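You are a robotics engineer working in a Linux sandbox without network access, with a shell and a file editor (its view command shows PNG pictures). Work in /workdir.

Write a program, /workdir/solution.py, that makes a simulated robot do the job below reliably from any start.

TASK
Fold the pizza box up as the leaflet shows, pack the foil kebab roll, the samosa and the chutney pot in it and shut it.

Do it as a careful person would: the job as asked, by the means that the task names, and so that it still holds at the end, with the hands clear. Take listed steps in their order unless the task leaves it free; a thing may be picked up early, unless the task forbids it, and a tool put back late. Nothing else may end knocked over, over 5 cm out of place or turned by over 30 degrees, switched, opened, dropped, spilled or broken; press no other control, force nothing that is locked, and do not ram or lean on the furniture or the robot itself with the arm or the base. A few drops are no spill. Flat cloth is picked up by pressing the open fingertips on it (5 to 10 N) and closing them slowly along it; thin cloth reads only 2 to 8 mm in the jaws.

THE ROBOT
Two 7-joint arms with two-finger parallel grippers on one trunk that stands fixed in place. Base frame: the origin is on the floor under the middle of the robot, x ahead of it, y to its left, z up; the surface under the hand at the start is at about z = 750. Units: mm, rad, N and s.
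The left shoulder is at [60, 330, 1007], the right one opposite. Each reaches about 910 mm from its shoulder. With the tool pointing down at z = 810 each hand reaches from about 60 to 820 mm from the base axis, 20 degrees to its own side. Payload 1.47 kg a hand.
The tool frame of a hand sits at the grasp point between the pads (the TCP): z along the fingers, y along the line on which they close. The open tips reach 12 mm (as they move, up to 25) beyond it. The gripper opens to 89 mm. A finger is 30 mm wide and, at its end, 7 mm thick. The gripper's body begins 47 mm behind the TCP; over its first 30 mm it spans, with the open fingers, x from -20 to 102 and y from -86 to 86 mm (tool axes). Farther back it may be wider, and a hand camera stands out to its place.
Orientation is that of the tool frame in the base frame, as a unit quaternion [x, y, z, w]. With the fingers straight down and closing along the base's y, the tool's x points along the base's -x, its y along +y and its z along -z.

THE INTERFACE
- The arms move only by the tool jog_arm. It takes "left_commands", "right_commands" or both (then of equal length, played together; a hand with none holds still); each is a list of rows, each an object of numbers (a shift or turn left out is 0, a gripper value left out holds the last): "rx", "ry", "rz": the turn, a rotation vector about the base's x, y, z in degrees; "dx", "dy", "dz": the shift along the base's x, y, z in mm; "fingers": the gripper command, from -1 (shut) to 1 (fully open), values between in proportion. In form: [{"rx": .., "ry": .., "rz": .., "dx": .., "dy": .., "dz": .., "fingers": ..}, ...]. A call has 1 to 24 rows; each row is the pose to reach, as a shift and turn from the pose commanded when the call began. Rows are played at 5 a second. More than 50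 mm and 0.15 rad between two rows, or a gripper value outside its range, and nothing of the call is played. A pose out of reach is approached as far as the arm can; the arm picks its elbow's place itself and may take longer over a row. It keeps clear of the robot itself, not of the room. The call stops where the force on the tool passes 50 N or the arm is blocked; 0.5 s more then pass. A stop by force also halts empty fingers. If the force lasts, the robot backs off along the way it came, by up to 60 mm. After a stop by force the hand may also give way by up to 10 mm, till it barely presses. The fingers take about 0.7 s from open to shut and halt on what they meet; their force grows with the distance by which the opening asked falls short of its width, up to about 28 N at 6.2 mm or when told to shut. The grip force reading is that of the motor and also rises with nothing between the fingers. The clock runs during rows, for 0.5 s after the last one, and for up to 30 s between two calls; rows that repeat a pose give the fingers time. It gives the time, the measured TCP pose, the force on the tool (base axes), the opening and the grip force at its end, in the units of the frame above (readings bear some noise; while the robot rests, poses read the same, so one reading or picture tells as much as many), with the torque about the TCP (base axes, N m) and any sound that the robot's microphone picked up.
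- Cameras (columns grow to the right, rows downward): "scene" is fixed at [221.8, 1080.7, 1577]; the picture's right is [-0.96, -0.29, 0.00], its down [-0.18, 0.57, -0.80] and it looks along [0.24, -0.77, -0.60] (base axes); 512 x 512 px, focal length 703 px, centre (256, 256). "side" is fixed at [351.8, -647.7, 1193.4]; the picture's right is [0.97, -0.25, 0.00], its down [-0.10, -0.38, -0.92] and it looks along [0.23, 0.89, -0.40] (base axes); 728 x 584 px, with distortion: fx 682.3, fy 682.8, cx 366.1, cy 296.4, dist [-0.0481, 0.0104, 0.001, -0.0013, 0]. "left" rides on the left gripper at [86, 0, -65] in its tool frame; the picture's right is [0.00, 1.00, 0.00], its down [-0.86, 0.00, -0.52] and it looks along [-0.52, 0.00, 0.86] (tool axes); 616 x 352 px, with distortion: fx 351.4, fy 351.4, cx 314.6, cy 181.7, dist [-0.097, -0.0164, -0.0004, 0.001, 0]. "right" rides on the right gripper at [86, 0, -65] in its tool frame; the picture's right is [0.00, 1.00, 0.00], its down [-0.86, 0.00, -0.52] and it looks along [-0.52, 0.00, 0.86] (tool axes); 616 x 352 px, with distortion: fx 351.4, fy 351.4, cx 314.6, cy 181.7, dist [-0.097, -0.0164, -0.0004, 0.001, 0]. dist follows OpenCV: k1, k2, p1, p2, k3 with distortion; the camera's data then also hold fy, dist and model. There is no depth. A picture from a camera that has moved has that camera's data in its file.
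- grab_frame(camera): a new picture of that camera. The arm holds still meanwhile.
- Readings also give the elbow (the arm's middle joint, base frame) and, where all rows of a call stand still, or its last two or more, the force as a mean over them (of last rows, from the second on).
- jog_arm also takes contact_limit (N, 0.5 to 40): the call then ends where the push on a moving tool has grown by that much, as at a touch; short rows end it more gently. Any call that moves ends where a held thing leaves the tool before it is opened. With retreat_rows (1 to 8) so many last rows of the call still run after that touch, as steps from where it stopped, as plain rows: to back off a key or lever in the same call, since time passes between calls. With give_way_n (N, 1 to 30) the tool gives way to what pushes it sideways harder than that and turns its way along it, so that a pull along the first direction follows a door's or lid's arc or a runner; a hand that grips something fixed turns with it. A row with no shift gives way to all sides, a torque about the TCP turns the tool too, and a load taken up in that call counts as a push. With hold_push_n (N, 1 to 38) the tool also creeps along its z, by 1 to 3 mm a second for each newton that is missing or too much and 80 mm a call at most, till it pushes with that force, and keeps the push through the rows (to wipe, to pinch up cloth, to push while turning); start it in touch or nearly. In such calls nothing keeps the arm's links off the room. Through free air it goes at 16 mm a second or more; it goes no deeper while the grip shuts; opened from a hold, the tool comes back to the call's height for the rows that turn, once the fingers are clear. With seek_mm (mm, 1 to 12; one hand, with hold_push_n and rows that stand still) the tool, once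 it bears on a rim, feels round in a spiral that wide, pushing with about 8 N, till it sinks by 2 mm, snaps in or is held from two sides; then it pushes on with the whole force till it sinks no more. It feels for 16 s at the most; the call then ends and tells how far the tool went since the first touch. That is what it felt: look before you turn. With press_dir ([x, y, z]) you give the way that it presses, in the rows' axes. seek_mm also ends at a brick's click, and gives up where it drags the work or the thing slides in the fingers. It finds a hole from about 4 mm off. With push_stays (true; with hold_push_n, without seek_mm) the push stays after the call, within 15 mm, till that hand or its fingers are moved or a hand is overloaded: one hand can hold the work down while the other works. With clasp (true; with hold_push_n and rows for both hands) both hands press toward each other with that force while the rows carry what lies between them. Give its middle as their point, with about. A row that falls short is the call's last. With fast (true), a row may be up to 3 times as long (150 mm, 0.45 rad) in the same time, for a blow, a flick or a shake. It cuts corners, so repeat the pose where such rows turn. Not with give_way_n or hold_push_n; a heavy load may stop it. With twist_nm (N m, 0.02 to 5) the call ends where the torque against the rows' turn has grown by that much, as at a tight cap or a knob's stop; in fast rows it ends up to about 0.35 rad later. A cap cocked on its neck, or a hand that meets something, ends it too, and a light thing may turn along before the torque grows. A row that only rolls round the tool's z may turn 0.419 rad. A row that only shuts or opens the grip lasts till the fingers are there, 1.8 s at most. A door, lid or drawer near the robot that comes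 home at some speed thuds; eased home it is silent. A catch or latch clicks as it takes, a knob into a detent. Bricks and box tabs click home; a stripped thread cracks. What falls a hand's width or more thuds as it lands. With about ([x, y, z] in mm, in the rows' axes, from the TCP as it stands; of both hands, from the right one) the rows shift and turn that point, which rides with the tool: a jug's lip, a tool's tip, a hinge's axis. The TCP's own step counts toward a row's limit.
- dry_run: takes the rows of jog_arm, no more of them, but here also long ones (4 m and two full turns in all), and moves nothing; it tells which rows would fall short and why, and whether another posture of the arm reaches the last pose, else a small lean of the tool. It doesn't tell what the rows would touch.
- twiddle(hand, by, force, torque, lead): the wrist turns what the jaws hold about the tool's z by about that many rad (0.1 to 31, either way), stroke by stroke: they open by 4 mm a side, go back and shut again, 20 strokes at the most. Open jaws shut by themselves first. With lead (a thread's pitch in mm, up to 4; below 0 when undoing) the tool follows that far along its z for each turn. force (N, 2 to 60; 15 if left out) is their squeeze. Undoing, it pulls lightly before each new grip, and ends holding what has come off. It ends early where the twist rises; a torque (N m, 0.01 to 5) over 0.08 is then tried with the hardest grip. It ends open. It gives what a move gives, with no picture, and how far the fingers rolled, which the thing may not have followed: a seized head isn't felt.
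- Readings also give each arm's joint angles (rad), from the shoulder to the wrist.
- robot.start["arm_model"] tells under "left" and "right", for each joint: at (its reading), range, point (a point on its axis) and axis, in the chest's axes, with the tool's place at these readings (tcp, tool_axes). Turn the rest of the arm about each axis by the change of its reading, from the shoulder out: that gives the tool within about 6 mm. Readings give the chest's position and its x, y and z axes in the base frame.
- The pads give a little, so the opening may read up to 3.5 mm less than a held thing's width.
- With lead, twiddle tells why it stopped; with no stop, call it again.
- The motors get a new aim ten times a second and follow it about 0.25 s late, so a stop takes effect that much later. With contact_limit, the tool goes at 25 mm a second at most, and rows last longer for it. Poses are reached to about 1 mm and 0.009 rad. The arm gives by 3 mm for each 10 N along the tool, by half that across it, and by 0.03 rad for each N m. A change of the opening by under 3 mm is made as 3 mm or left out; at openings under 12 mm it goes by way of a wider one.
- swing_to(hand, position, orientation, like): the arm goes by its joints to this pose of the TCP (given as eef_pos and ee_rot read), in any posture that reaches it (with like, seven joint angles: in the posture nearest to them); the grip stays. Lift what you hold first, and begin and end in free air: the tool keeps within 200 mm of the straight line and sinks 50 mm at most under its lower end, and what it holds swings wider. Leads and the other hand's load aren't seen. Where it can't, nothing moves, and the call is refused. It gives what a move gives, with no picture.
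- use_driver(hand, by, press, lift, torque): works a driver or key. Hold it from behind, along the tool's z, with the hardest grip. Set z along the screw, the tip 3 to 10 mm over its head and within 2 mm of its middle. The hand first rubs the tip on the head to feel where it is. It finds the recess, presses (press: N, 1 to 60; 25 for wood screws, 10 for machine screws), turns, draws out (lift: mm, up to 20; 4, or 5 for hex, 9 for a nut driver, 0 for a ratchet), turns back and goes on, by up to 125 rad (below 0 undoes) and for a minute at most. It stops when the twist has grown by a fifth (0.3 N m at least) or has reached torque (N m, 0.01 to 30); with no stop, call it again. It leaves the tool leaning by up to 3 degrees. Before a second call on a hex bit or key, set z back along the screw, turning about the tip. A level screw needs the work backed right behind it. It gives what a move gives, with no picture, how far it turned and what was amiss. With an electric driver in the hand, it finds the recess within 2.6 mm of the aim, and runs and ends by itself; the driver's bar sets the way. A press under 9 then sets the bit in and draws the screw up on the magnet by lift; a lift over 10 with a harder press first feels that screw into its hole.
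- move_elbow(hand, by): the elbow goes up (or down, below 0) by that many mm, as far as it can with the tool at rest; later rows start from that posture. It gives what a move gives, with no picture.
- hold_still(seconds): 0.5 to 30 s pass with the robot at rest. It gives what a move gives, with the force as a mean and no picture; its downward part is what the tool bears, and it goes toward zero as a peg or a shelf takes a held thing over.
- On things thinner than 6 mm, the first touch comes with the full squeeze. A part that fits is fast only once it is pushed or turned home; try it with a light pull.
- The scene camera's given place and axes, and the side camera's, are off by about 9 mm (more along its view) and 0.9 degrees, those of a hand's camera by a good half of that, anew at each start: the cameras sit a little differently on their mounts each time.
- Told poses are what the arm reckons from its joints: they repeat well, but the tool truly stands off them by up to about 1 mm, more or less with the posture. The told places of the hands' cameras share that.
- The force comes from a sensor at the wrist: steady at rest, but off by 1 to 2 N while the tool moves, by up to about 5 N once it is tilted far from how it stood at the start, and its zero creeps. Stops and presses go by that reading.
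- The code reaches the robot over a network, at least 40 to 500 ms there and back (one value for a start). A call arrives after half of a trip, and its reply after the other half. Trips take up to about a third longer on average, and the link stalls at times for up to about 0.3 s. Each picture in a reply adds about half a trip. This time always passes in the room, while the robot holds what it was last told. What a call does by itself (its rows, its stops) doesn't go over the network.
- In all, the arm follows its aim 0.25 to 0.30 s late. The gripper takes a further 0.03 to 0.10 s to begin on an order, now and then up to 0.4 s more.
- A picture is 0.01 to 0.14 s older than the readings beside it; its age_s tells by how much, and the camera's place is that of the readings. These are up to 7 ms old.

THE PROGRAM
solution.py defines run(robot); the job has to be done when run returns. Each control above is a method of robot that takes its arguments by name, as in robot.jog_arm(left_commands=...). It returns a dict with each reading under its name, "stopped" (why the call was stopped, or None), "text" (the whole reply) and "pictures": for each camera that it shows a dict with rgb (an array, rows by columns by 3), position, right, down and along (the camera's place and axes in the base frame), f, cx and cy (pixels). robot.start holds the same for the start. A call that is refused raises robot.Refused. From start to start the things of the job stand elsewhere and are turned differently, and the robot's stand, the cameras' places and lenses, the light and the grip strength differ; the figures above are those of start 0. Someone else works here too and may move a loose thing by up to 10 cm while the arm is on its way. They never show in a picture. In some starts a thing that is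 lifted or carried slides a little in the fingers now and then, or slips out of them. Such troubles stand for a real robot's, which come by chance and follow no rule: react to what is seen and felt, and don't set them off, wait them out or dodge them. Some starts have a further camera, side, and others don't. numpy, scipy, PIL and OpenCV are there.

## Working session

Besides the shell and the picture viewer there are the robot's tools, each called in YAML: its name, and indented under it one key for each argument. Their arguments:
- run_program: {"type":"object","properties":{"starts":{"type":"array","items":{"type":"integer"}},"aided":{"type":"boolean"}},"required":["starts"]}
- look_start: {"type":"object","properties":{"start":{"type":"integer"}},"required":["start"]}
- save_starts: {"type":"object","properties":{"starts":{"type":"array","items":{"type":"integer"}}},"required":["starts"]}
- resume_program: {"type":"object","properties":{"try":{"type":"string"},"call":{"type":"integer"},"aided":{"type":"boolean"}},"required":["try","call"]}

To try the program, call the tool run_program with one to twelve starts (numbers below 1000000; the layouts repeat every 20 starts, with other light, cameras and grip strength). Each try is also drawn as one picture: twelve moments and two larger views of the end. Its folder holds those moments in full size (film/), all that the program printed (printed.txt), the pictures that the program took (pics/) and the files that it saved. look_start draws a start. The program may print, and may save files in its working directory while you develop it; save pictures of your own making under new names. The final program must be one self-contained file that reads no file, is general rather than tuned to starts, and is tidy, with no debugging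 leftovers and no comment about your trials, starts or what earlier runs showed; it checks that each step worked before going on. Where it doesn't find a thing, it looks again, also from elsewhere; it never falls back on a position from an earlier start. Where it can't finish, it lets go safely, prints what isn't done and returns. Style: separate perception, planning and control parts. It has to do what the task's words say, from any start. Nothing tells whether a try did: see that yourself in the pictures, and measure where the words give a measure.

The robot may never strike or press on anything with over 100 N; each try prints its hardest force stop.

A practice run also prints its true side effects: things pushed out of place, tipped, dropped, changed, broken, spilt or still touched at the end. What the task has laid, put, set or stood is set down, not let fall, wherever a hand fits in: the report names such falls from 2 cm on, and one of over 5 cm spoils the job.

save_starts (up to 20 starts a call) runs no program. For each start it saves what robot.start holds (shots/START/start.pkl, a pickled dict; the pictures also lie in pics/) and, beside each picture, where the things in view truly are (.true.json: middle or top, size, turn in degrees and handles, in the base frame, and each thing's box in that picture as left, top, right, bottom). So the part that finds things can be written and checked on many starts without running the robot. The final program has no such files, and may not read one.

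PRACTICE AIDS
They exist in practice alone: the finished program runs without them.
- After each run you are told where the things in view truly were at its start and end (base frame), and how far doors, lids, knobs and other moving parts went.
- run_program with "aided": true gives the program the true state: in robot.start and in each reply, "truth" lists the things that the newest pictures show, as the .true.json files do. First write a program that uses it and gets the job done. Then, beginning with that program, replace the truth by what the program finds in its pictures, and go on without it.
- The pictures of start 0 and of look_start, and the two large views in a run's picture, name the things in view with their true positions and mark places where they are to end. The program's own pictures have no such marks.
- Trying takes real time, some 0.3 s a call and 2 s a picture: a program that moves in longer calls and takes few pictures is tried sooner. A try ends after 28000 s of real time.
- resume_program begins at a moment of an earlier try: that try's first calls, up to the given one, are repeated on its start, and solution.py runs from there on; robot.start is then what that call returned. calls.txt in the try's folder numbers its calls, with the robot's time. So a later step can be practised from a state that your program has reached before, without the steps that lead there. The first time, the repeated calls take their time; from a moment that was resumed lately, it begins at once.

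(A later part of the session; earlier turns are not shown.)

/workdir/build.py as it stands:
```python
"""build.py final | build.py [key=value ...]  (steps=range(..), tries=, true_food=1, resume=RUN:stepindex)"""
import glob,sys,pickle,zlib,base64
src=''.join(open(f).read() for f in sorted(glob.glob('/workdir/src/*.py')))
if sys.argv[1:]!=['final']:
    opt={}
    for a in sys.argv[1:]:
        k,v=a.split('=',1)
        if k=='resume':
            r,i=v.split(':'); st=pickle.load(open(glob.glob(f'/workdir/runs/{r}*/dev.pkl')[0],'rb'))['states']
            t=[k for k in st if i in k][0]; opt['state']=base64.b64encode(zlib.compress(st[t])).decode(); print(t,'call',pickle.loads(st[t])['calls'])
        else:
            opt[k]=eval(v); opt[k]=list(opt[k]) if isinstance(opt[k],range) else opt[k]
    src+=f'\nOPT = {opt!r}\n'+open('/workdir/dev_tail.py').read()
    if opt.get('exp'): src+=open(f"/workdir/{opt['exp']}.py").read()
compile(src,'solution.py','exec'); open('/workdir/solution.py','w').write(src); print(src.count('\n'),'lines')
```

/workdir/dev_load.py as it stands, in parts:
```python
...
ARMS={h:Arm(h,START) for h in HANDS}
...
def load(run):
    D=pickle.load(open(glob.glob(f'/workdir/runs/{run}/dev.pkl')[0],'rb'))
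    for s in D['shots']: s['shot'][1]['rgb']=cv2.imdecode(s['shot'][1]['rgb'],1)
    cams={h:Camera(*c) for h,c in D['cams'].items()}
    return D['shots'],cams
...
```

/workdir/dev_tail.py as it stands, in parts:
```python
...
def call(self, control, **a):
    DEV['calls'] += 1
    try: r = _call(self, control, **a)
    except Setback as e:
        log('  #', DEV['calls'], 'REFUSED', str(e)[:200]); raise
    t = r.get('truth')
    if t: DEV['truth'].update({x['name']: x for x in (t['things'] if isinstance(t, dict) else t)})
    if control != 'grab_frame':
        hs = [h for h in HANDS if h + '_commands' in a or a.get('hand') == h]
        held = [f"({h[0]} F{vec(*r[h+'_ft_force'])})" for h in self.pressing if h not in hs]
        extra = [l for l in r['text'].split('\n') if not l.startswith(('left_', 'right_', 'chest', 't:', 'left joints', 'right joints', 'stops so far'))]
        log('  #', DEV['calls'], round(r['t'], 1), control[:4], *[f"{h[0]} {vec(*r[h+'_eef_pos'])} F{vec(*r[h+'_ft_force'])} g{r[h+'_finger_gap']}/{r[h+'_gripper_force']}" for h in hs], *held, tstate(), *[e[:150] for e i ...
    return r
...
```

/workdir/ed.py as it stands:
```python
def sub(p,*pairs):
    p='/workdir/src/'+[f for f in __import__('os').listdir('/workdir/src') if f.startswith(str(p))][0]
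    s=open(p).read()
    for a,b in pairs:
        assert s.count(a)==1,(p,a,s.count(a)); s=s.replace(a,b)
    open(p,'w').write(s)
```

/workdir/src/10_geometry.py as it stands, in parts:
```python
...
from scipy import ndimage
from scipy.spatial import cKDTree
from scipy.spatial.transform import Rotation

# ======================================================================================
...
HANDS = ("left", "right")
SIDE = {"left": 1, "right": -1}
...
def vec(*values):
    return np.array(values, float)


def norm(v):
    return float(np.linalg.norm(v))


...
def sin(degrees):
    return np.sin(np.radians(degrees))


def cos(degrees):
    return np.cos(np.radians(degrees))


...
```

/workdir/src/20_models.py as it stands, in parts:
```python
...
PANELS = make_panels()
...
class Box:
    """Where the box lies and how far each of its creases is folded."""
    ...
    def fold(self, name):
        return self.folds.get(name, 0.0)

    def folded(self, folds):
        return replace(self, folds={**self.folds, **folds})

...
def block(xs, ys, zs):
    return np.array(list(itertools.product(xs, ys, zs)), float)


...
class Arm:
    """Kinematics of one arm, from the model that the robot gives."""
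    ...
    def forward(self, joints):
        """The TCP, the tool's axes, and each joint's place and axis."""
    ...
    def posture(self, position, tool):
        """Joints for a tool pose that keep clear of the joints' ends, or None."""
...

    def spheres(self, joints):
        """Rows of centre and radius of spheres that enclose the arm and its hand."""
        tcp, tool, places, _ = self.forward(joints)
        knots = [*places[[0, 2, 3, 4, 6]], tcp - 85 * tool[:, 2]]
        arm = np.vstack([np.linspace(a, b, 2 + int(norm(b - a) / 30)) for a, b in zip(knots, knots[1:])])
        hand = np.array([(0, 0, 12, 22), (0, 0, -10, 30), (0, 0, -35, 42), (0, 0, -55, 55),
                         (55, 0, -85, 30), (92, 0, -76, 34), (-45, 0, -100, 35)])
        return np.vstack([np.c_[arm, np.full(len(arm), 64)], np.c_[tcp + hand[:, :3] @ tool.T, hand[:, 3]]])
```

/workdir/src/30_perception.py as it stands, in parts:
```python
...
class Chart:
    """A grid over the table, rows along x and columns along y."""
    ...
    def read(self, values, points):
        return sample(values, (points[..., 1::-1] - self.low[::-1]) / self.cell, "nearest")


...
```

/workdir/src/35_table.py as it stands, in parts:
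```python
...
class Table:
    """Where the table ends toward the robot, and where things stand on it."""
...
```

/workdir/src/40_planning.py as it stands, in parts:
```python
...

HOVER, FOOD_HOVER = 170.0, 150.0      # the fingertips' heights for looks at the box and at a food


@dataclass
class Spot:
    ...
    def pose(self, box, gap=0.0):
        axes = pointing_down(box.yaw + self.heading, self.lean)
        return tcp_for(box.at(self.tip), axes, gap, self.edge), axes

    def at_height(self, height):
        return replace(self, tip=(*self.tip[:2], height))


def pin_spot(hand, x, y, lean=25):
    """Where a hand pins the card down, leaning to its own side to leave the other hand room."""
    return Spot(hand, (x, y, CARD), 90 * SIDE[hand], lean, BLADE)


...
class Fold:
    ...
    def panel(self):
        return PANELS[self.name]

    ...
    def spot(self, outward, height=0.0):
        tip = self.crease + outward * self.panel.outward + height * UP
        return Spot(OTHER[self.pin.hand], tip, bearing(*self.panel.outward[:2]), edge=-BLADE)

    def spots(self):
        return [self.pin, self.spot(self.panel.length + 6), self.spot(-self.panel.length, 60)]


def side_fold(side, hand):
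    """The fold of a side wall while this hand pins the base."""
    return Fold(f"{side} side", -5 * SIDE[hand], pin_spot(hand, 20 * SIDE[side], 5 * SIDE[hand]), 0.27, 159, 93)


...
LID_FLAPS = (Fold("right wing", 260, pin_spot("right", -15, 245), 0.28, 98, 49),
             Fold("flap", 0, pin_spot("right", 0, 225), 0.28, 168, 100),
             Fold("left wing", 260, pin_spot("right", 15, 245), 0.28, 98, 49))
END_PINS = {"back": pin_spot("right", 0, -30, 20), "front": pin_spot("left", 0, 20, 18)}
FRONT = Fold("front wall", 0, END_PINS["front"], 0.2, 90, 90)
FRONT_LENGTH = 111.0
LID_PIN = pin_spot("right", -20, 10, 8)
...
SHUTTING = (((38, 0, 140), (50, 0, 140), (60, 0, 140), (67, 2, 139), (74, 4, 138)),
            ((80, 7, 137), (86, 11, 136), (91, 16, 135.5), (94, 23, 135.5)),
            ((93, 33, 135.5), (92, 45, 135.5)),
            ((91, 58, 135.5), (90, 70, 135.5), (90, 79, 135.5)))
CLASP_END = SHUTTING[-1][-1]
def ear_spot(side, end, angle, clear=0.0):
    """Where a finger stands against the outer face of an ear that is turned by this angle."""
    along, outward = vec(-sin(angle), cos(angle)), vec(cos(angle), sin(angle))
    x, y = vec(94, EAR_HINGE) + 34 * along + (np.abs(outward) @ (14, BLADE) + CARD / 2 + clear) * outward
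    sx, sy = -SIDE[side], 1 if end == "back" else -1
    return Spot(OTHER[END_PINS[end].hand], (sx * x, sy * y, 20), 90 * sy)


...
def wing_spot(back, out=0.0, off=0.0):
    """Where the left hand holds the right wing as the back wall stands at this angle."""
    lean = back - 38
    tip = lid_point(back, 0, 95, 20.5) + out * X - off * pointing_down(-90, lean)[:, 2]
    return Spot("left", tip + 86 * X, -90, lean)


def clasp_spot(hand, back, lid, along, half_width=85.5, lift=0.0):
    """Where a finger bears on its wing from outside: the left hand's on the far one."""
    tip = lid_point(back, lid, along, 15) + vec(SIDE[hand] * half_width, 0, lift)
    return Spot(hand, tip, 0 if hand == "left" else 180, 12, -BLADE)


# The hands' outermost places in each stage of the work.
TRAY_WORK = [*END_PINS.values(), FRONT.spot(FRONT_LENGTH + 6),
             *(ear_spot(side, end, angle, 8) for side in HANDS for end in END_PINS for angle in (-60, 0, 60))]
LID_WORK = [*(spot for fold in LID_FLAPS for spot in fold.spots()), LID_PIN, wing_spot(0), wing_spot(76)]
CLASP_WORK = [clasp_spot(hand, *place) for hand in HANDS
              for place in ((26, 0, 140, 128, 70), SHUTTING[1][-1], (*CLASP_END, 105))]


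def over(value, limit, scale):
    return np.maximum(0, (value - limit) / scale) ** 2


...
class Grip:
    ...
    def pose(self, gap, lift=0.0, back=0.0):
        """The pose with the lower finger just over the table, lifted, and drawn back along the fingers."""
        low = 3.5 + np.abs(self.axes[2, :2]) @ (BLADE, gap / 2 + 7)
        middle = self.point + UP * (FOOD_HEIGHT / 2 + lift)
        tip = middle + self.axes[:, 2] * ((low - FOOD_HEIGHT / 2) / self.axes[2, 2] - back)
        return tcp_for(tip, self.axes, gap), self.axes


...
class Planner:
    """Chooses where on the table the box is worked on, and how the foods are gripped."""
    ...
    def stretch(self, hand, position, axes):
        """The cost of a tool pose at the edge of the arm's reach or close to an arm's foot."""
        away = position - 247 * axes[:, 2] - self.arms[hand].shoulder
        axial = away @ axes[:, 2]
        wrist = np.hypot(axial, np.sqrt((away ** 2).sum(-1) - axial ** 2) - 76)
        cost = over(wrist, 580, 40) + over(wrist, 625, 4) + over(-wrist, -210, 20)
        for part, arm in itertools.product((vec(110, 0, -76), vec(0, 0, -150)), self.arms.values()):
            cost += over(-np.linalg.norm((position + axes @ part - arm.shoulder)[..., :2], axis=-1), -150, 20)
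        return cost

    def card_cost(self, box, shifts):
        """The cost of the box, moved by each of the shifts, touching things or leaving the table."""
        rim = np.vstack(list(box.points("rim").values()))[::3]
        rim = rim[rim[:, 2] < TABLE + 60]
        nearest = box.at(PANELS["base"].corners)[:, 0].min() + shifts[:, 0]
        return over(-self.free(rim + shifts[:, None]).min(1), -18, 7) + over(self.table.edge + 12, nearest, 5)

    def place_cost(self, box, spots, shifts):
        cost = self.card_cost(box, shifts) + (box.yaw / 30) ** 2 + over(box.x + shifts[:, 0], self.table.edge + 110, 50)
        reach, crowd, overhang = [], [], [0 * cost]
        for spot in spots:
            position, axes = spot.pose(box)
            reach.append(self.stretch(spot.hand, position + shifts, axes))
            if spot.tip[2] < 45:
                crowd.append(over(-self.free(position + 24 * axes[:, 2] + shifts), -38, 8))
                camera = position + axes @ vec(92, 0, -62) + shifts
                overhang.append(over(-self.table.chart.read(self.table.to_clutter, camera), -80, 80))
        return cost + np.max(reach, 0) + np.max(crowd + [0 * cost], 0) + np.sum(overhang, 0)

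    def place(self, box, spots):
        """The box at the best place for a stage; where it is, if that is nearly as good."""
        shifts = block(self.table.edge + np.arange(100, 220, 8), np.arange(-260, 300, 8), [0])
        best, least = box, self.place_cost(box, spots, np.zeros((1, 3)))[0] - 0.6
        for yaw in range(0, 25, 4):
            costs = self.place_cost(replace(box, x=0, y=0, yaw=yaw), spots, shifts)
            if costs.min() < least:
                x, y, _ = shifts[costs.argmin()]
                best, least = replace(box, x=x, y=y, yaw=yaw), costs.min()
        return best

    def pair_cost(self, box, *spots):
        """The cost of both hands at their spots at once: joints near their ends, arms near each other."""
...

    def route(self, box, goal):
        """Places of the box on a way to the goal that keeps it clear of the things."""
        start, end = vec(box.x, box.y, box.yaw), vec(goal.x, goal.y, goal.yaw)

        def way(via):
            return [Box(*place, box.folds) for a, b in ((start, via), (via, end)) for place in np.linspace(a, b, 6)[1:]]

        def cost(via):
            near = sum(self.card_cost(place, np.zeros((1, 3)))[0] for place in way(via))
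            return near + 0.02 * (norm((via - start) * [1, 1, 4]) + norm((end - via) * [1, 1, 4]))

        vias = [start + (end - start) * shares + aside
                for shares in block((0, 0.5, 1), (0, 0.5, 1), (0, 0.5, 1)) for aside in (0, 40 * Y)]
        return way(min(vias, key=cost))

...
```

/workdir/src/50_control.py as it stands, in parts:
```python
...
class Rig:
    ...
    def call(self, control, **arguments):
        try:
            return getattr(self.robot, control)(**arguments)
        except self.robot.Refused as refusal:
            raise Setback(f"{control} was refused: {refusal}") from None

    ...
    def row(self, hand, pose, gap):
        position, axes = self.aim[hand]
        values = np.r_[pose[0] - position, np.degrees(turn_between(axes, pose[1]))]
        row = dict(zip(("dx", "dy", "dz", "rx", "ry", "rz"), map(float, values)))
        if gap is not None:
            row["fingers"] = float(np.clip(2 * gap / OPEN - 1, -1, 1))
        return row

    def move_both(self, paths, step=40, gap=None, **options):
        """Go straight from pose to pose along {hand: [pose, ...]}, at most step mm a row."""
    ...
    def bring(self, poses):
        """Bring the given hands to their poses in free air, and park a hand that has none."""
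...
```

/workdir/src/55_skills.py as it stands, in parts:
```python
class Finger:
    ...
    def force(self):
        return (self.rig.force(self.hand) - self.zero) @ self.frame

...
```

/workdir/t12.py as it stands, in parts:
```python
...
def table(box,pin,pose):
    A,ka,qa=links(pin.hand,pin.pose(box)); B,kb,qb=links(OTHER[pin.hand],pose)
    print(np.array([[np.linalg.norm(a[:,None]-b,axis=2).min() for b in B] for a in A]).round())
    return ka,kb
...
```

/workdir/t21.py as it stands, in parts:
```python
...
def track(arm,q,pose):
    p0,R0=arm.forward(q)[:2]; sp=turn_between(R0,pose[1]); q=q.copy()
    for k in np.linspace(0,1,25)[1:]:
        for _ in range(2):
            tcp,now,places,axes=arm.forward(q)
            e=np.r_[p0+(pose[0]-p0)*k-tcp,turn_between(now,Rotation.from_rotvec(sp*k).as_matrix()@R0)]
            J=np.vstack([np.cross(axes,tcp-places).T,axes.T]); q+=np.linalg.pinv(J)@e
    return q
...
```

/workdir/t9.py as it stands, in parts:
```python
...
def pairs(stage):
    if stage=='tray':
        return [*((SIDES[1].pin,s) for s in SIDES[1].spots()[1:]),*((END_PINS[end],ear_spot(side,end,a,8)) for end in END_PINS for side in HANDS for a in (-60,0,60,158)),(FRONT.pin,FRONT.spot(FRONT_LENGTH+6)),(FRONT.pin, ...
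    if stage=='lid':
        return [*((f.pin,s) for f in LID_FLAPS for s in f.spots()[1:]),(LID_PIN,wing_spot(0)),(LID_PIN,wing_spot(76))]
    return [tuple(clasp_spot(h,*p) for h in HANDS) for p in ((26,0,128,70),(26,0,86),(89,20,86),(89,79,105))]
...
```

```bash
cd /workdir && cat > t22.py <<'EOF'
from dev_load import *
from t21 import track
def knots(a,q):
    tcp,tool,places,_=a.forward(q); return [*places[[0,2,3,4,6]],tcp-85*tool[:,2],tcp]
def L(a,q):
    k=knots(a,q); tcp,tool=a.forward(q)[:2]
    return [np.linspace(u,v,30) for u,v in zip(k,k[1:])]+[np.array([tcp+tool@vec(92,0,-76)])]
for name,box in (('bad',Box(375,-19,12)),('ok',Box(392,-55,6)),('ok34',Box(415,-41,9))):
  for place in ((27,-1,140,128,70),(27,-1,140,128,0),(*SHUTTING[1][-1],)):
    T=[]
    for h in HANDS:
        a=ARMS[h]; pose=clasp_spot(h,*place).pose(box)
        q0=a.posture(*(clasp_spot('left',27,-1,140,128,70) if h=='left' else clasp_spot('right',*CLASP_END,128,100)).pose(box))
        q=track(a,q0,pose); q2=a.posture(*pose); T.append(L(a,q))
        if name=='bad' and place[-1]==70: print(h,q,q2,np.array(knots(a,q)).round())
    D=np.array([[np.linalg.norm(u[:,None]-v,axis=2).min() for v in T[1]] for u in T[0]]).round().astype(int)
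    print(name,place,D.min(),np.unravel_index(D.argmin(),D.shape), D[:4,3:].min(1))
EOF
python3 t22.py
```

```text
left [-0.49 -0.02  0.6   2.11  0.08  1.25  0.29] [-0.49 -0.02  0.6   2.11  0.08  1.25  0.29] [[  60.  330. 1007.]
 [  55.  327. 1300.]
 [ 107.  322. 1301.]
 [ 441.  285. 1197.]
 [ 495.  275. 1087.]
 [ 482.  272. 1024.]
 [ 465.  269.  941.]]
right [-0.74 -0.46  2.02  1.85  0.27  1.   -2.14] [ 0.89  0.28  0.6   1.84 -0.42  1.04 -1.68] [[  60. -330. 1007.]
 [ -36. -242. 1269.]
 [ -19. -193. 1259.]
 [ 100.  126. 1174.]
 [ 145.  201. 1087.]
 [ 159.  204. 1024.]
 [ 176.  207.  941.]]
bad (27, -1, 140, 128, 70) 146 (np.int64(0), np.int64(6)) [146 231 218 326]
bad (27, -1, 140, 128, 0) 155 (np.int64(0), np.int64(3)) [155 286 263 327]
bad (94, 23, 135.5) 210 (np.int64(5), np.int64(5)) [388 381 265 266]
ok (27, -1, 140, 128, 70) 160 (np.int64(0), np.int64(6)) [160 241 223 328]
ok (27, -1, 140, 128, 0) 179 (np.int64(0), np.int64(6)) [179 288 261 329]
ok (94, 23, 135.5) 210 (np.int64(5), np.int64(5)) [391 360 256 266]
ok34 (27, -1, 140, 128, 70) 164 (np.int64(0), np.int64(6)) [164 245 222 329]
ok34 (27, -1, 140, 128, 0) 183 (np.int64(0), np.int64(6)) [183 287 255 330]
ok34 (94, 23, 135.5) 210 (np.int64(5), np.int64(5)) [393 359 256 266]
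```

```bash
cd /workdir && cat > e1.py <<'EOF'

def experiment(job):
    rig=job.rig
    def show():
        for h in HANDS: print(h, rig.reading[h+'_joint angles'], rig.reading[h+'_elbow'], rig.pose(h)[0])
    def paths(*places):
        return {hand: [clasp_spot(hand, *place).pose(job.box) for place in places] for hand in HANDS}
    def beside(half_width, lift=0.0):
        return job.box.fold("back wall"), job.box.fold("lid"), 140, half_width, lift
    rig.bring({"left": clasp_spot("left", *beside(128, 70)).pose(job.box),
               "right": clasp_spot("right", *CLASP_END, 128, 100).pose(job.box)})
    show()
    p=paths(beside(128, 70))
    print(rig.call('dry_run',**{h+'_commands':[rig.row(h,p[h][0],None)] for h in HANDS})['text'])
    try: rig.move_both(p)
    except Setback as s: print(rig.reading['text'][-400:])
    show()
EOF
python3 build.py "resume=064_start21:shut" "exp='e1'"
```

```text
shut the lid call 508
1999 lines
```

resume_program:
  try: "064_start21"
  call: 508
  aided: true

```text
start 21: the program crashed; ended at 821 s after 4 calls; force stops 0; side effects: none; picture: runs/066_start21/film.png
truly, at the start (base frame, mm): pizza box middle [376.0, 47.0, 751.0], turned 10.0 degrees; foil kebab roll middle [610.0, -5.0, 764.0], turned -96.0 degrees; pizza box inside top [376.0, 48.0, 753.0], turned 10.0 degrees; samosa middle [550.0, 303.0, 764.0], turned 11.0 degrees; chutney pot middle [626.0, -111.0, 764.0], turned -73.0 degrees; pizza box wall top middle [403.0, -104.0, 751.0], turned to -0.0 degrees (shut 90.0, open 0.0); pizza box inner wall middle [409.0, -133.0, 751.0], turned to -0.0 degrees (shut 90.0, open 0.0); pizza box front wall middle [398.0, -74.0, 751.0], turned to -0.0 degrees (shut 90.0, open 0.0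); pizza box right front ear middle [514.0, -53.0, 751.0], turned to -0.0 degrees (shut 90.0, open 0.0); peach saucer middle [495.0, -245.0, 761.0], turned -90.0 degrees; toothpick holder middle [329.0, -211.0, 764.0], turned -46.0 degrees; pizza box left front ear middle [282.0, -95.0, 751.0], turned to -0.0 degrees (shut 90.0, open 0.0); holder cap middle [304.0, -234.0, 764.0], turned -49.0 degrees; pizza box right side middle [492.0, 68.0, 751.0], turned to 0.0 degrees (shut 90.0, open 0.0); pizza box back wall middle [354.0, 168.0, 751.0], turned to 0.0 degrees (shut 90.0, open 0.0); pizza box right back ear middle [470.0, 189.0, 751.0], turned to 0.0 degrees (shut 90.0, open 0.0)
truly, at the end (base frame, mm): pizza box middle [375.0, -19.0, 751.0], turned 12.0 degrees; foil kebab roll middle [407.0, 11.0, 767.0], turned -78.0 degrees; pizza box inside top [374.0, -17.0, 753.0], turned 12.0 degrees; samosa middle [333.0, 23.0, 767.0], turned -18.0 degrees; chutney pot middle [347.0, -49.0, 767.0], turned 179.0 degrees; pizza box right lid wing middle [427.0, 219.0, 832.0], turned to 49.5 degrees (shut 90.0, open 0.0); pizza box lid flap middle [313.0, 270.0, 875.0], turned to 99.3 degrees (shut 90.0, open 0.0); pizza box left side middle [285.0, -38.0, 778.0], turned to 89.9 degrees (shut 90.0, open 0.0); pizza box left front ear middle [333.0, -123.0, 778.0], turned to 89.6 degrees (shut 90.0, open 0.0); pizza box lid middle [328.0, 202.0, 816.0], turned to -0.9 degrees (shut 90.0, open 0.0); pizza box wall top middle [394.0, -110.0, 804.0], turned to 93.5 degrees (shut 90.0, open 0.0); pizza box inner wall middle [393.0, -107.0, 778.0], turned to 85.7 degrees (shut 90.0, open 0.0); pizza box front wall middle [395.0, -114.0, 778.0], turned to 89.5 degrees (shut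 90.0, open 0.0); pizza box left back ear middle [294.0, 61.0, 778.0], turned to 86.2 degrees (shut 90.0, open 0.0); toothpick holder middle [329.0, -211.0, 764.0], turned -46.0 degrees; holder cap middle [304.0, -234.0, 764.0], turned -49.0 degrees
truly, parts that move: pizza box wall top turns from 90 (shut) to 0 (open) degrees: -0 at the start, -0 to 97.4 on the way, 93.5 at the end; pizza box inner wall turns from 90 (shut) to 0 (open) degrees: -0 at the start, -0 to 109.8 on the way, 85.7 at the end; pizza box front wall turns from 90 (shut) to 0 (open) degrees: -0 at the start, -0.2 to 90.5 on the way, 89.5 at the end; pizza box right front ear turns from 90 (shut) to 0 (open) degrees: -0 at the start, -76.1 to 153.2 on the way, 89.6 at the end; pizza box left front ear turns from 90 (shut) to 0 (open) degrees: -0 at the start, -75.7 to 151.3 on the way, 89.6 at the end; pizza box right side turns from 90 (shut) to 0 (open) degrees: 0 at the start, 0 to 160.3 on the way, 89.9 at the end; pizza box back wall turns from 90 (shut) to 0 (open) degrees: 0 at the start, -0.1 to 76.4 on the way, 27.2 at the end; pizza box right back ear turns from 90 (shut) to 0 (open) degrees: 0 at the start, -76 to 154.9 on the way, 87 at the end
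left [-0.497, -0.019, 0.614, 2.1, 0.08, 1.257, 0.288] [107.0, 321.1, 1301.0] [465.6 265.7 943. ]
right [0.456, -0.813, 0.553, 2.765, 0.318, 0.963, -2.618] [-116.1, -385.1, 1240.9] [236.9 -87.9 936. ]
Traceback (most recent call last):
  File "solution.py", line 1981, in run
    try: (experiment if OPT.get('exp') else Job.carry_out)(job)
         ~~~~~~~~~~~~~~~~~~~~~~~~~~~~~~~~~~~~~~~~~~~~~~~~~^^^^^
  File "solution.py", line 1996, in experiment
    print(rig.call('dry_run',**{h+'_commands':[rig.row(h,p[h][0],None)] for h in HANDS})['text'])
          ~~~~~~~~^^^^^^^^^^^^^^^^^^^^^^^^^^^^^^^^^^^^^^^^^^^^^^^^^^^^^^^^^^^^^^^^^^^^^^
  File "solution.py", line 1929, in call
    log('  #', DEV['calls'], round(r['t'], 1), control[:4], *[f"{h[0]} {vec(*r[h+'_eef_pos'])} F{vec(*r[h+'_ft_force'])} g{r[h+'_finger_gap']}/{r[h+'_gripper_force']}" for h in hs], *held, tstate(), *[e[:150] for e in extra])
                                   ~^^^^^
KeyError: 't'
```

```bash
cd /workdir && sed -i "s/if control != 'grab_frame':/if control not in ('grab_frame', 'dry_run'):/" dev_tail.py && python3 build.py "resume=064_start21:shut" "exp='e1'"
```

```text
shut the lid call 508
1999 lines
```

resume_program:
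  try: "064_start21"
  call: 508
  aided: true

```text
start 21: the program ran to its end; ended at 824 s after 5 calls; force stops 0; side effects: none; picture: runs/067_start21/film.png
truly, at the start (base frame, mm): pizza box middle [376.0, 47.0, 751.0], turned 10.0 degrees; foil kebab roll middle [610.0, -5.0, 764.0], turned -96.0 degrees; pizza box inside top [376.0, 48.0, 753.0], turned 10.0 degrees; samosa middle [550.0, 303.0, 764.0], turned 11.0 degrees; chutney pot middle [626.0, -111.0, 764.0], turned -73.0 degrees; pizza box wall top middle [403.0, -104.0, 751.0], turned to -0.0 degrees (shut 90.0, open 0.0); pizza box inner wall middle [409.0, -133.0, 751.0], turned to -0.0 degrees (shut 90.0, open 0.0); pizza box front wall middle [398.0, -74.0, 751.0], turned to -0.0 degrees (shut 90.0, open 0.0); pizza box right front ear middle [514.0, -53.0, 751.0], turned to -0.0 degrees (shut 90.0, open 0.0); peach saucer middle [495.0, -245.0, 761.0], turned -90.0 degrees; toothpick holder middle [329.0, -211.0, 764.0], turned -46.0 degrees; pizza box left front ear middle [282.0, -95.0, 751.0], turned to -0.0 degrees (shut 90.0, open 0.0); holder cap middle [304.0, -234.0, 764.0], turned -49.0 degrees; pizza box right side middle [492.0, 68.0, 751.0], turned to 0.0 degrees (shut 90.0, open 0.0); pizza box back wall middle [354.0, 168.0, 751.0], turned to 0.0 degrees (shut 90.0, open 0.0); pizza box right back ear middle [470.0, 189.0, 751.0], turned to 0.0 degrees (shut 90.0, open 0.0)
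truly, at the end (base frame, mm): pizza box middle [375.0, -19.0, 751.0], turned 12.0 degrees; foil kebab roll middle [407.0, 11.0, 767.0], turned -78.0 degrees; pizza box inside top [374.0, -17.0, 753.0], turned 12.0 degrees; samosa middle [333.0, 23.0, 767.0], turned -18.0 degrees; chutney pot middle [347.0, -49.0, 767.0], turned 179.0 degrees; pizza box left lid wing middle [229.0, 178.0, 831.0], turned to 45.7 degrees (shut 90.0, open 0.0); pizza box right lid wing middle [427.0, 219.0, 832.0], turned to 49.5 degrees (shut 90.0, open 0.0); pizza box lid flap middle [313.0, 270.0, 875.0], turned to 99.3 degrees (shut 90.0, open 0.0); pizza box lid middle [328.0, 202.0, 816.0], turned to -0.9 degrees (shut 90.0, open 0.0); pizza box left back ear middle [294.0, 61.0, 778.0], turned to 86.2 degrees (shut 90.0, open 0.0); pizza box back wall middle [350.0, 99.0, 764.0], turned to 27.2 degrees (shut 90.0, open 0.0); pizza box right back ear middle [416.0, 87.0, 778.0], turned to 87.0 degrees (shut 90.0, open 0.0); pizza box left side middle [285.0, -38.0, 778.0], turned to 89.9 degrees (shut 90.0, open 0.0); tumbler middle [580.0, 445.0, 796.0], turned -90.0 degrees; pizza box right side middle [464.0, 0.0, 778.0], turned to 89.9 degrees (shut 90.0, open 0.0); mug middle [715.0, 425.0, 797.0], turned 110.0 degrees
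truly, parts that move: pizza box wall top turns from 90 (shut) to 0 (open) degrees: -0 at the start, -0 to 93.5 on the way, 93.5 at the end; pizza box inner wall turns from 90 (shut) to 0 (open) degrees: -0 at the start, -0 to 85.7 on the way, 85.7 at the end; pizza box front wall turns from 90 (shut) to 0 (open) degrees: -0 at the start, -0 to 89.5 on the way, 89.5 at the end; pizza box right front ear turns from 90 (shut) to 0 (open) degrees: -0 at the start, -0 to -0 on the way, -0 at the end; pizza box left front ear turns from 90 (shut) to 0 (open) degrees: -0 at the start, -0 to -0 on the way, -0 at the end; pizza box right side turns from 90 (shut) to 0 (open) degrees: 0 at the start, 0 to 89.9 on the way, 89.9 at the end; pizza box back wall turns from 90 (shut) to 0 (open) degrees: 0 at the start, 0 to 27.2 on the way, 27.2 at the end; pizza box right back ear turns from 90 (shut) to 0 (open) degrees: 0 at the start, 0 to 87 on the way, 87 at the end
left [-0.499, -0.021, 0.614, 2.101, 0.084, 1.257, 0.283] [107.0, 321.1, 1300.9] [465.3 265.9 943.5]
right [0.457, -0.813, 0.553, 2.766, 0.318, 0.962, -2.62] [-116.1, -386.1, 1240.9] [237.2 -88.2 935.8]
every row is in reach
elbow: [109.8, -278.1, 1296.0]
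left joints allow a turn about the tool's z of: [3.316, -2.618]
right joints allow a turn about the tool's z of: [0.698, -1.745]
chest position: [0.1, 0.3, 1007.1]
chest axes: [[1.0, 0.0001, 0.0], [-0.0001, 1.0, 0.0], [0.0, 0.0, 1.0]]
stops so far: 1
stopped in row 8 (left hand): the arm was blocked (arm near the other arm); the commanded pose is now the measured one
left [-0.499, -0.016, 0.614, 2.101, 0.075, 1.258, 0.298] [108.0, 321.8, 1301.0] [465.  268.6 941.9]
right [-0.005, 0.141, 1.415, 2.096, -0.396, 0.981, -1.724] [109.8, -278.1, 1296.0] [191.8 139.8 946. ]
```

```bash
cd /workdir
cat > /tmp/e.py <<'EOF'
import sys; sys.path.insert(0,'/workdir')
from ed import sub
sub('20',
('''    def spheres(self, joints):
        """Rows of centre and radius of spheres that enclose the arm and its hand."""
        tcp, tool, places, _ = self.forward(joints)
        knots = [*places[[0, 2, 3, 4, 6]], tcp - 85 * tool[:, 2]]
        arm = np.vstack([np.linspace(a, b, 2 + int(norm(b - a) / 30)) for a, b in zip(knots, knots[1:])])
''','''    def links(self, joints):
        """Points along the middles of the arm down to the forearm's end, and of the wrist."""
        tcp, tool, places, _ = self.forward(joints)
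        knots = [*places[[0, 2, 3, 4, 6]], tcp - 85 * tool[:, 2]]
        links = [np.linspace(a, b, 2 + int(norm(b - a) / 20)) for a, b in zip(knots, knots[1:])]
        return np.vstack(links[:3]), np.vstack(links[3:])

    def spheres(self, joints):
        """Rows of centre and radius of spheres that enclose the arm and its hand."""
        tcp, tool = self.forward(joints)[:2]
        arm = np.vstack(self.links(joints))
'''))
sub('40',
('''    def spots(self):
        return [self.pin, self.spot(self.panel.length + 6), self.spot(-self.panel.length, 60)]
''','''    def pairs(self):
        """Where the two hands are together: over the card, at the flap's end, and with the flap folded over."""
        length = self.panel.length
        start, end = self.spot(length + 6), self.spot((length - 7) * cos(self.over), (length - 7) * sin(self.over))
        return [(self.pin.at_height(HOVER), start.at_height(HOVER)), (self.pin, start), (self.pin, end)]
'''),
('pin_spot(hand, 20 * SIDE[side], 5 * SIDE[hand])','pin_spot(hand, 40 * SIDE[side], 5 * SIDE[hand])'),
('''# The hands' outermost places in each stage of the work.
TRAY_WORK = [*END_PINS.values(), FRONT.spot(FRONT_LENGTH + 6),
             *(ear_spot(side, end, angle, 8) for side in HANDS for end in END_PINS for angle in (-60, 0, 60))]
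LID_WORK = [*(spot for fold in LID_FLAPS for spot in fold.spots()), LID_PIN, wing_spot(0), wing_spot(76)]
CLASP_WORK = [clasp_spot(hand, *place) for hand in HANDS
              for place in ((26, 0, 140, 128, 70), SHUTTING[1][-1], (*CLASP_END, 105))]
''','''# The outermost places of the two hands together in each stage of the work.
TRAY_WORK = [(FRONT.pin, FRONT.spot(FRONT_LENGTH + 6)),
             *((pin, ear_spot(side, end, angle, 8))
               for side in HANDS for end, pin in END_PINS.items() for angle in (-60, 30))]
LID_WORK = [*(pair for fold in LID_FLAPS for pair in fold.pairs()), (LID_PIN, wing_spot(0)), (LID_PIN, wing_spot(76))]
CLASP_WORK = [tuple(clasp_spot(hand, *place) for hand in HANDS)
              for place in ((26, 0, 140, 128, 70), SHUTTING[1][-1], (*CLASP_END, 105))]
'''),
('''self.arms.values()):
            cost += over(-np.linalg.norm((position + axes @ part - arm.shoulder)[..., :2], axis=-1), -150, 20)''',
'''self.arms.values()):
            cost += over(-np.linalg.norm((position + axes @ part - arm.shoulder)[..., :2], axis=-1), -165, 20)'''),
('''    def place_cost(self, box, spots, shifts):
''','''    def place_cost(self, box, work, shifts=NO_SHIFT):
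        """The cost of doing the work with the box moved by each of the shifts, but for the arms' postures."""
'''),
('''        for spot in spots:
            position, axes = spot.pose(box)
''','''        for spot in itertools.chain(*work):
            position, axes = spot.pose(box)
'''),
('''    def card_cost(self, box, shifts):''','''    def card_cost(self, box, shifts=NO_SHIFT):'''),
('''self.card_cost(place, np.zeros((1, 3)))[0]''','''self.card_cost(place)[0]'''),
('''HOVER, FOOD_HOVER = 170.0, 150.0      # the fingertips' heights for looks at the box and at a food
''','''HOVER, FOOD_HOVER = 170.0, 150.0      # the fingertips' heights for looks at the box and at a food
NO_SHIFT = np.zeros((1, 3))
'''))
s=open('/workdir/src/40_planning.py').read()
a=s.index('    def place(self, box, spots):'); b=s.index('    def route(self')
s=s[:a]+'''    def pair_cost(self, box, pair):
        """The cost of both hands at their spots at once: joints near their ends, arms near each other."""
        arms = [self.arms[spot.hand] for spot in pair]
        postures = [arm.posture(*spot.pose(box)) for arm, spot in zip(arms, pair)]
        if any(joints is None for joints in postures):
            return 30
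        (arm, wrist), (other_arm, other_wrist) = map(Arm.links, arms, postures)
        apart = min(cdist(arm, other_wrist).min(), cdist(wrist, other_arm).min(), cdist(wrist, other_wrist).min() + 30)
        return over(-apart, -128, 5) + over(-min(map(Arm.room, arms, postures)), -0.3, 0.1)

    def cost(self, box, work):
        return self.place_cost(box, work)[0] + max(self.pair_cost(box, pair) for pair in work)

    def place(self, box, work):
        """The box at the best place for some work; where it is, if that is nearly as good."""
        shifts, yaws = block(self.table.edge + np.arange(100, 220, 8), np.arange(-260, 300, 8), [0]), range(0, 25, 4)
        places = np.vstack([shifts + (0, 0, yaw) for yaw in yaws])
        bounds = np.hstack([self.place_cost(replace(box, x=0, y=0, yaw=yaw), work, shifts) for yaw in yaws])
        best, least = box, self.cost(box, work) - 0.6
        for _ in range(30):
            if bounds.min() >= least:
                break
            place = places[bounds.argmin()]
            moved = Box(*place, box.folds)
            cost = self.cost(moved, work)
            if cost < least:
                best, least = moved, cost
            bounds[np.linalg.norm((places - place) * [1, 1, 5], axis=1) < 22] = np.inf
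        return best

    def side_in_place(self, box, sides):
        """Of these sides the one that is best folded where the box lies, with the best hands for it."""
        return min((side_fold(side, hand) for side in sides for hand in HANDS),
                   key=lambda fold: self.cost(box, fold.pairs()) + 1.5 * (fold.name == "right side"))

'''+s[b:]
open('/workdir/src/40_planning.py','w').write(s)
sub('10',('from scipy.spatial import cKDTree\n','from scipy.spatial import cKDTree\nfrom scipy.spatial.distance import cdist\n'))
EOF
python3 /tmp/e.py
cat > t19.py <<'EOF'
from dev_load import *
import re,time,sys
def planner(s):
    t=Table.__new__(Table); t.chart=Chart((150,-600),(950,800),2.5); t.edge=s['table'][0]
    t.to_clutter,t.to_things=(np.float32(ndimage.distance_transform_edt(m==0)*2.5) for m in s['table'][1:])
    return Planner({h:Arm(h,s['arm']) for h in HANDS},t)
TRAY={n:90 for n in PANELS if n.endswith(("side", "ear", "front wall", "wall top", "inner wall"))}
def one(d):
    D=pickle.load(open(d+'/dev.pkl','rb')); s=pickle.loads(list(D['states'].values())[1])
    P=planner(s); box=Box(*s['box']); t0=time.time(); f=P.side_in_place(box,HANDS)
    other='left' if f.name=='right side' else 'right'
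    def show(b,w): return f"({b.x:.0f},{b.y:.0f},{b.yaw:.0f}) {P.place_cost(b,w)[0]:.1f}+{max(P.pair_cost(b,p) for p in w):.1f}"
    out=[d[5:],f'e{P.table.edge:.0f}',show(box,f.pairs()),f.name[0]+f.pin.hand[0]]
    w=TRAY_WORK+side_fold(other,other).pairs(); g=P.place(box.folded({f.name:90}),w); out+=['T',show(g,w)]
    g=P.place(g.folded(TRAY),LID_WORK); out+=['L',show(g,LID_WORK)]
    g=P.place(g.folded({'back wall':26,'flap':100,'left wing':48,'right wing':48}),CLASP_WORK); out+=['C',show(g,CLASP_WORK),f'{time.time()-t0:.0f}s']
    return ' '.join(out)
if __name__=='__main__':
    from multiprocessing import Pool
    print('\n'.join(Pool(6).map(one,sorted(glob.glob('runs/06[34]_start*')))))
EOF
nproc; time python3 t19.py
```

```text
2
063_start10 e400 (530,85,1) 0.2+0.0 ll T (508,100,0) 1.7+0.0 L (508,12,4) 0.8+0.2 C (516,68,8) 1.3+0.0 4s
063_start11 e250 (418,199,12) 2.0+0.0 rr T (438,140,0) 5.5+1.4 L (406,-124,8) 9.6+0.2 C (406,20,24) 1.5+0.0 6s
063_start12 e350 (559,15,21) 5.8+0.0 lr T (458,148,0) 0.3+0.0 L (458,-60,0) 0.4+0.5 C (482,36,20) 0.7+0.0 5s
063_start2 e348 (495,-21,1) 3.7+0.0 ll T (464,140,0) 0.1+0.0 L (456,-60,0) 0.3+0.6 C (472,4,12) 0.7+0.0 5s
063_start3 e300 (466,147,5) 2.6+0.0 lr T (440,108,0) 1.4+0.0 L (464,-44,0) 2.0+0.6 C (416,-44,8) 0.2+0.0 4s
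063_start4 e298 (477,22,11) 2.1+0.0 ll T (422,76,4) 0.7+0.0 L (438,-84,0) 0.9+0.6 C (414,-44,8) 0.2+0.0 4s
063_start6 e350 (528,32,14) 5.0+0.0 ll T (466,124,4) 0.9+0.0 L (474,-28,0) 0.5+0.4 C (482,36,20) 0.7+0.0 4s
063_start7 e348 (552,-65,18) 10.5+0.0 ll T (456,116,0) 0.1+0.0 L (480,-12,0) 0.5+0.4 C (472,4,12) 0.7+0.0 5s
063_start8 e348 (491,-9,-5) 2.2+0.0 ll T (456,140,0) 0.3+0.0 L (456,-60,0) 0.3+0.6 C (472,4,12) 0.7+0.0 4s
063_start9 e400 (553,39,32) 3.8+0.0 lr T (508,100,0) 0.6+0.0 L (516,4,4) 0.9+0.2 C (516,68,8) 1.3+0.0 4s
064_start21 e250 (375,47,10) 2.4+0.0 lr T (398,76,4) 4.7+0.2 L (454,-52,20) 8.2+0.9 C (382,-20,16) 0.5+0.0 5s
064_start22 e348 (496,-21,2) 4.9+0.0 ll T (456,140,0) 0.1+0.0 L (456,-60,0) 0.3+0.6 C (472,4,12) 0.7+0.0 4s
064_start25 e398 (581,152,32) 6.2+0.0 ll T (506,100,0) 1.6+0.0 L (506,12,4) 0.7+0.2 C (514,68,8) 1.2+0.0 4s
064_start29 e398 (553,40,32) 3.1+0.0 lr T (506,100,0) 0.5+0.0 L (514,-28,8) 1.5+0.0 C (514,68,8) 1.2+0.0 4s
064_start31 e250 (420,199,11) 2.1+0.0 rr T (446,148,0) 5.3+1.3 L (462,28,0) 8.7+0.8 C (406,20,24) 1.5+0.0 5s
064_start33 e350 (528,46,20) 2.3+0.0 ll T (458,148,0) 0.2+0.0 L (458,-60,0) 0.4+0.5 C (482,36,20) 0.7+0.0 4s
064_start34 e298 (437,-134,19) 3.2+0.0 rl T (414,52,4) 0.0+0.0 L (422,-116,12) 1.0+0.1 C (414,-44,8) 0.2+0.0 4s
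064_start35 e348 (506,89,8) 1.0+0.0 ll T (464,132,4) 0.8+0.0 L (480,-20,0) 0.4+0.3 C (472,4,12) 0.7+0.0 3s
064_start36 e300 (477,-37,24) 4.6+0.1 lr T (432,92,4) 0.5+0.0 L (432,-92,0) 0.9+0.6 C (416,-44,8) 0.2+0.0 3s
064_start37 e298 (481,61,13) 5.7+0.0 ll T (422,76,4) 0.7+0.0 L (438,-84,0) 0.9+0.6 C (414,-44,8) 0.2+0.0 2s
064_start38 e398 (582,-85,23) 7.1+0.0 ll T (506,100,0) 0.4+0.0 L (514,4,4) 1.1+0.2 C (514,68,8) 1.2+0.0 2s
064_start39 e300 (464,42,25) 2.5+0.0 lr T (424,84,0) 1.2+0.0 L (464,-52,4) 2.1+0.8 C (416,-44,8) 0.2+0.0 2s
real	0m16.689s
user	0m30.633s
sys	0m1.593s
```

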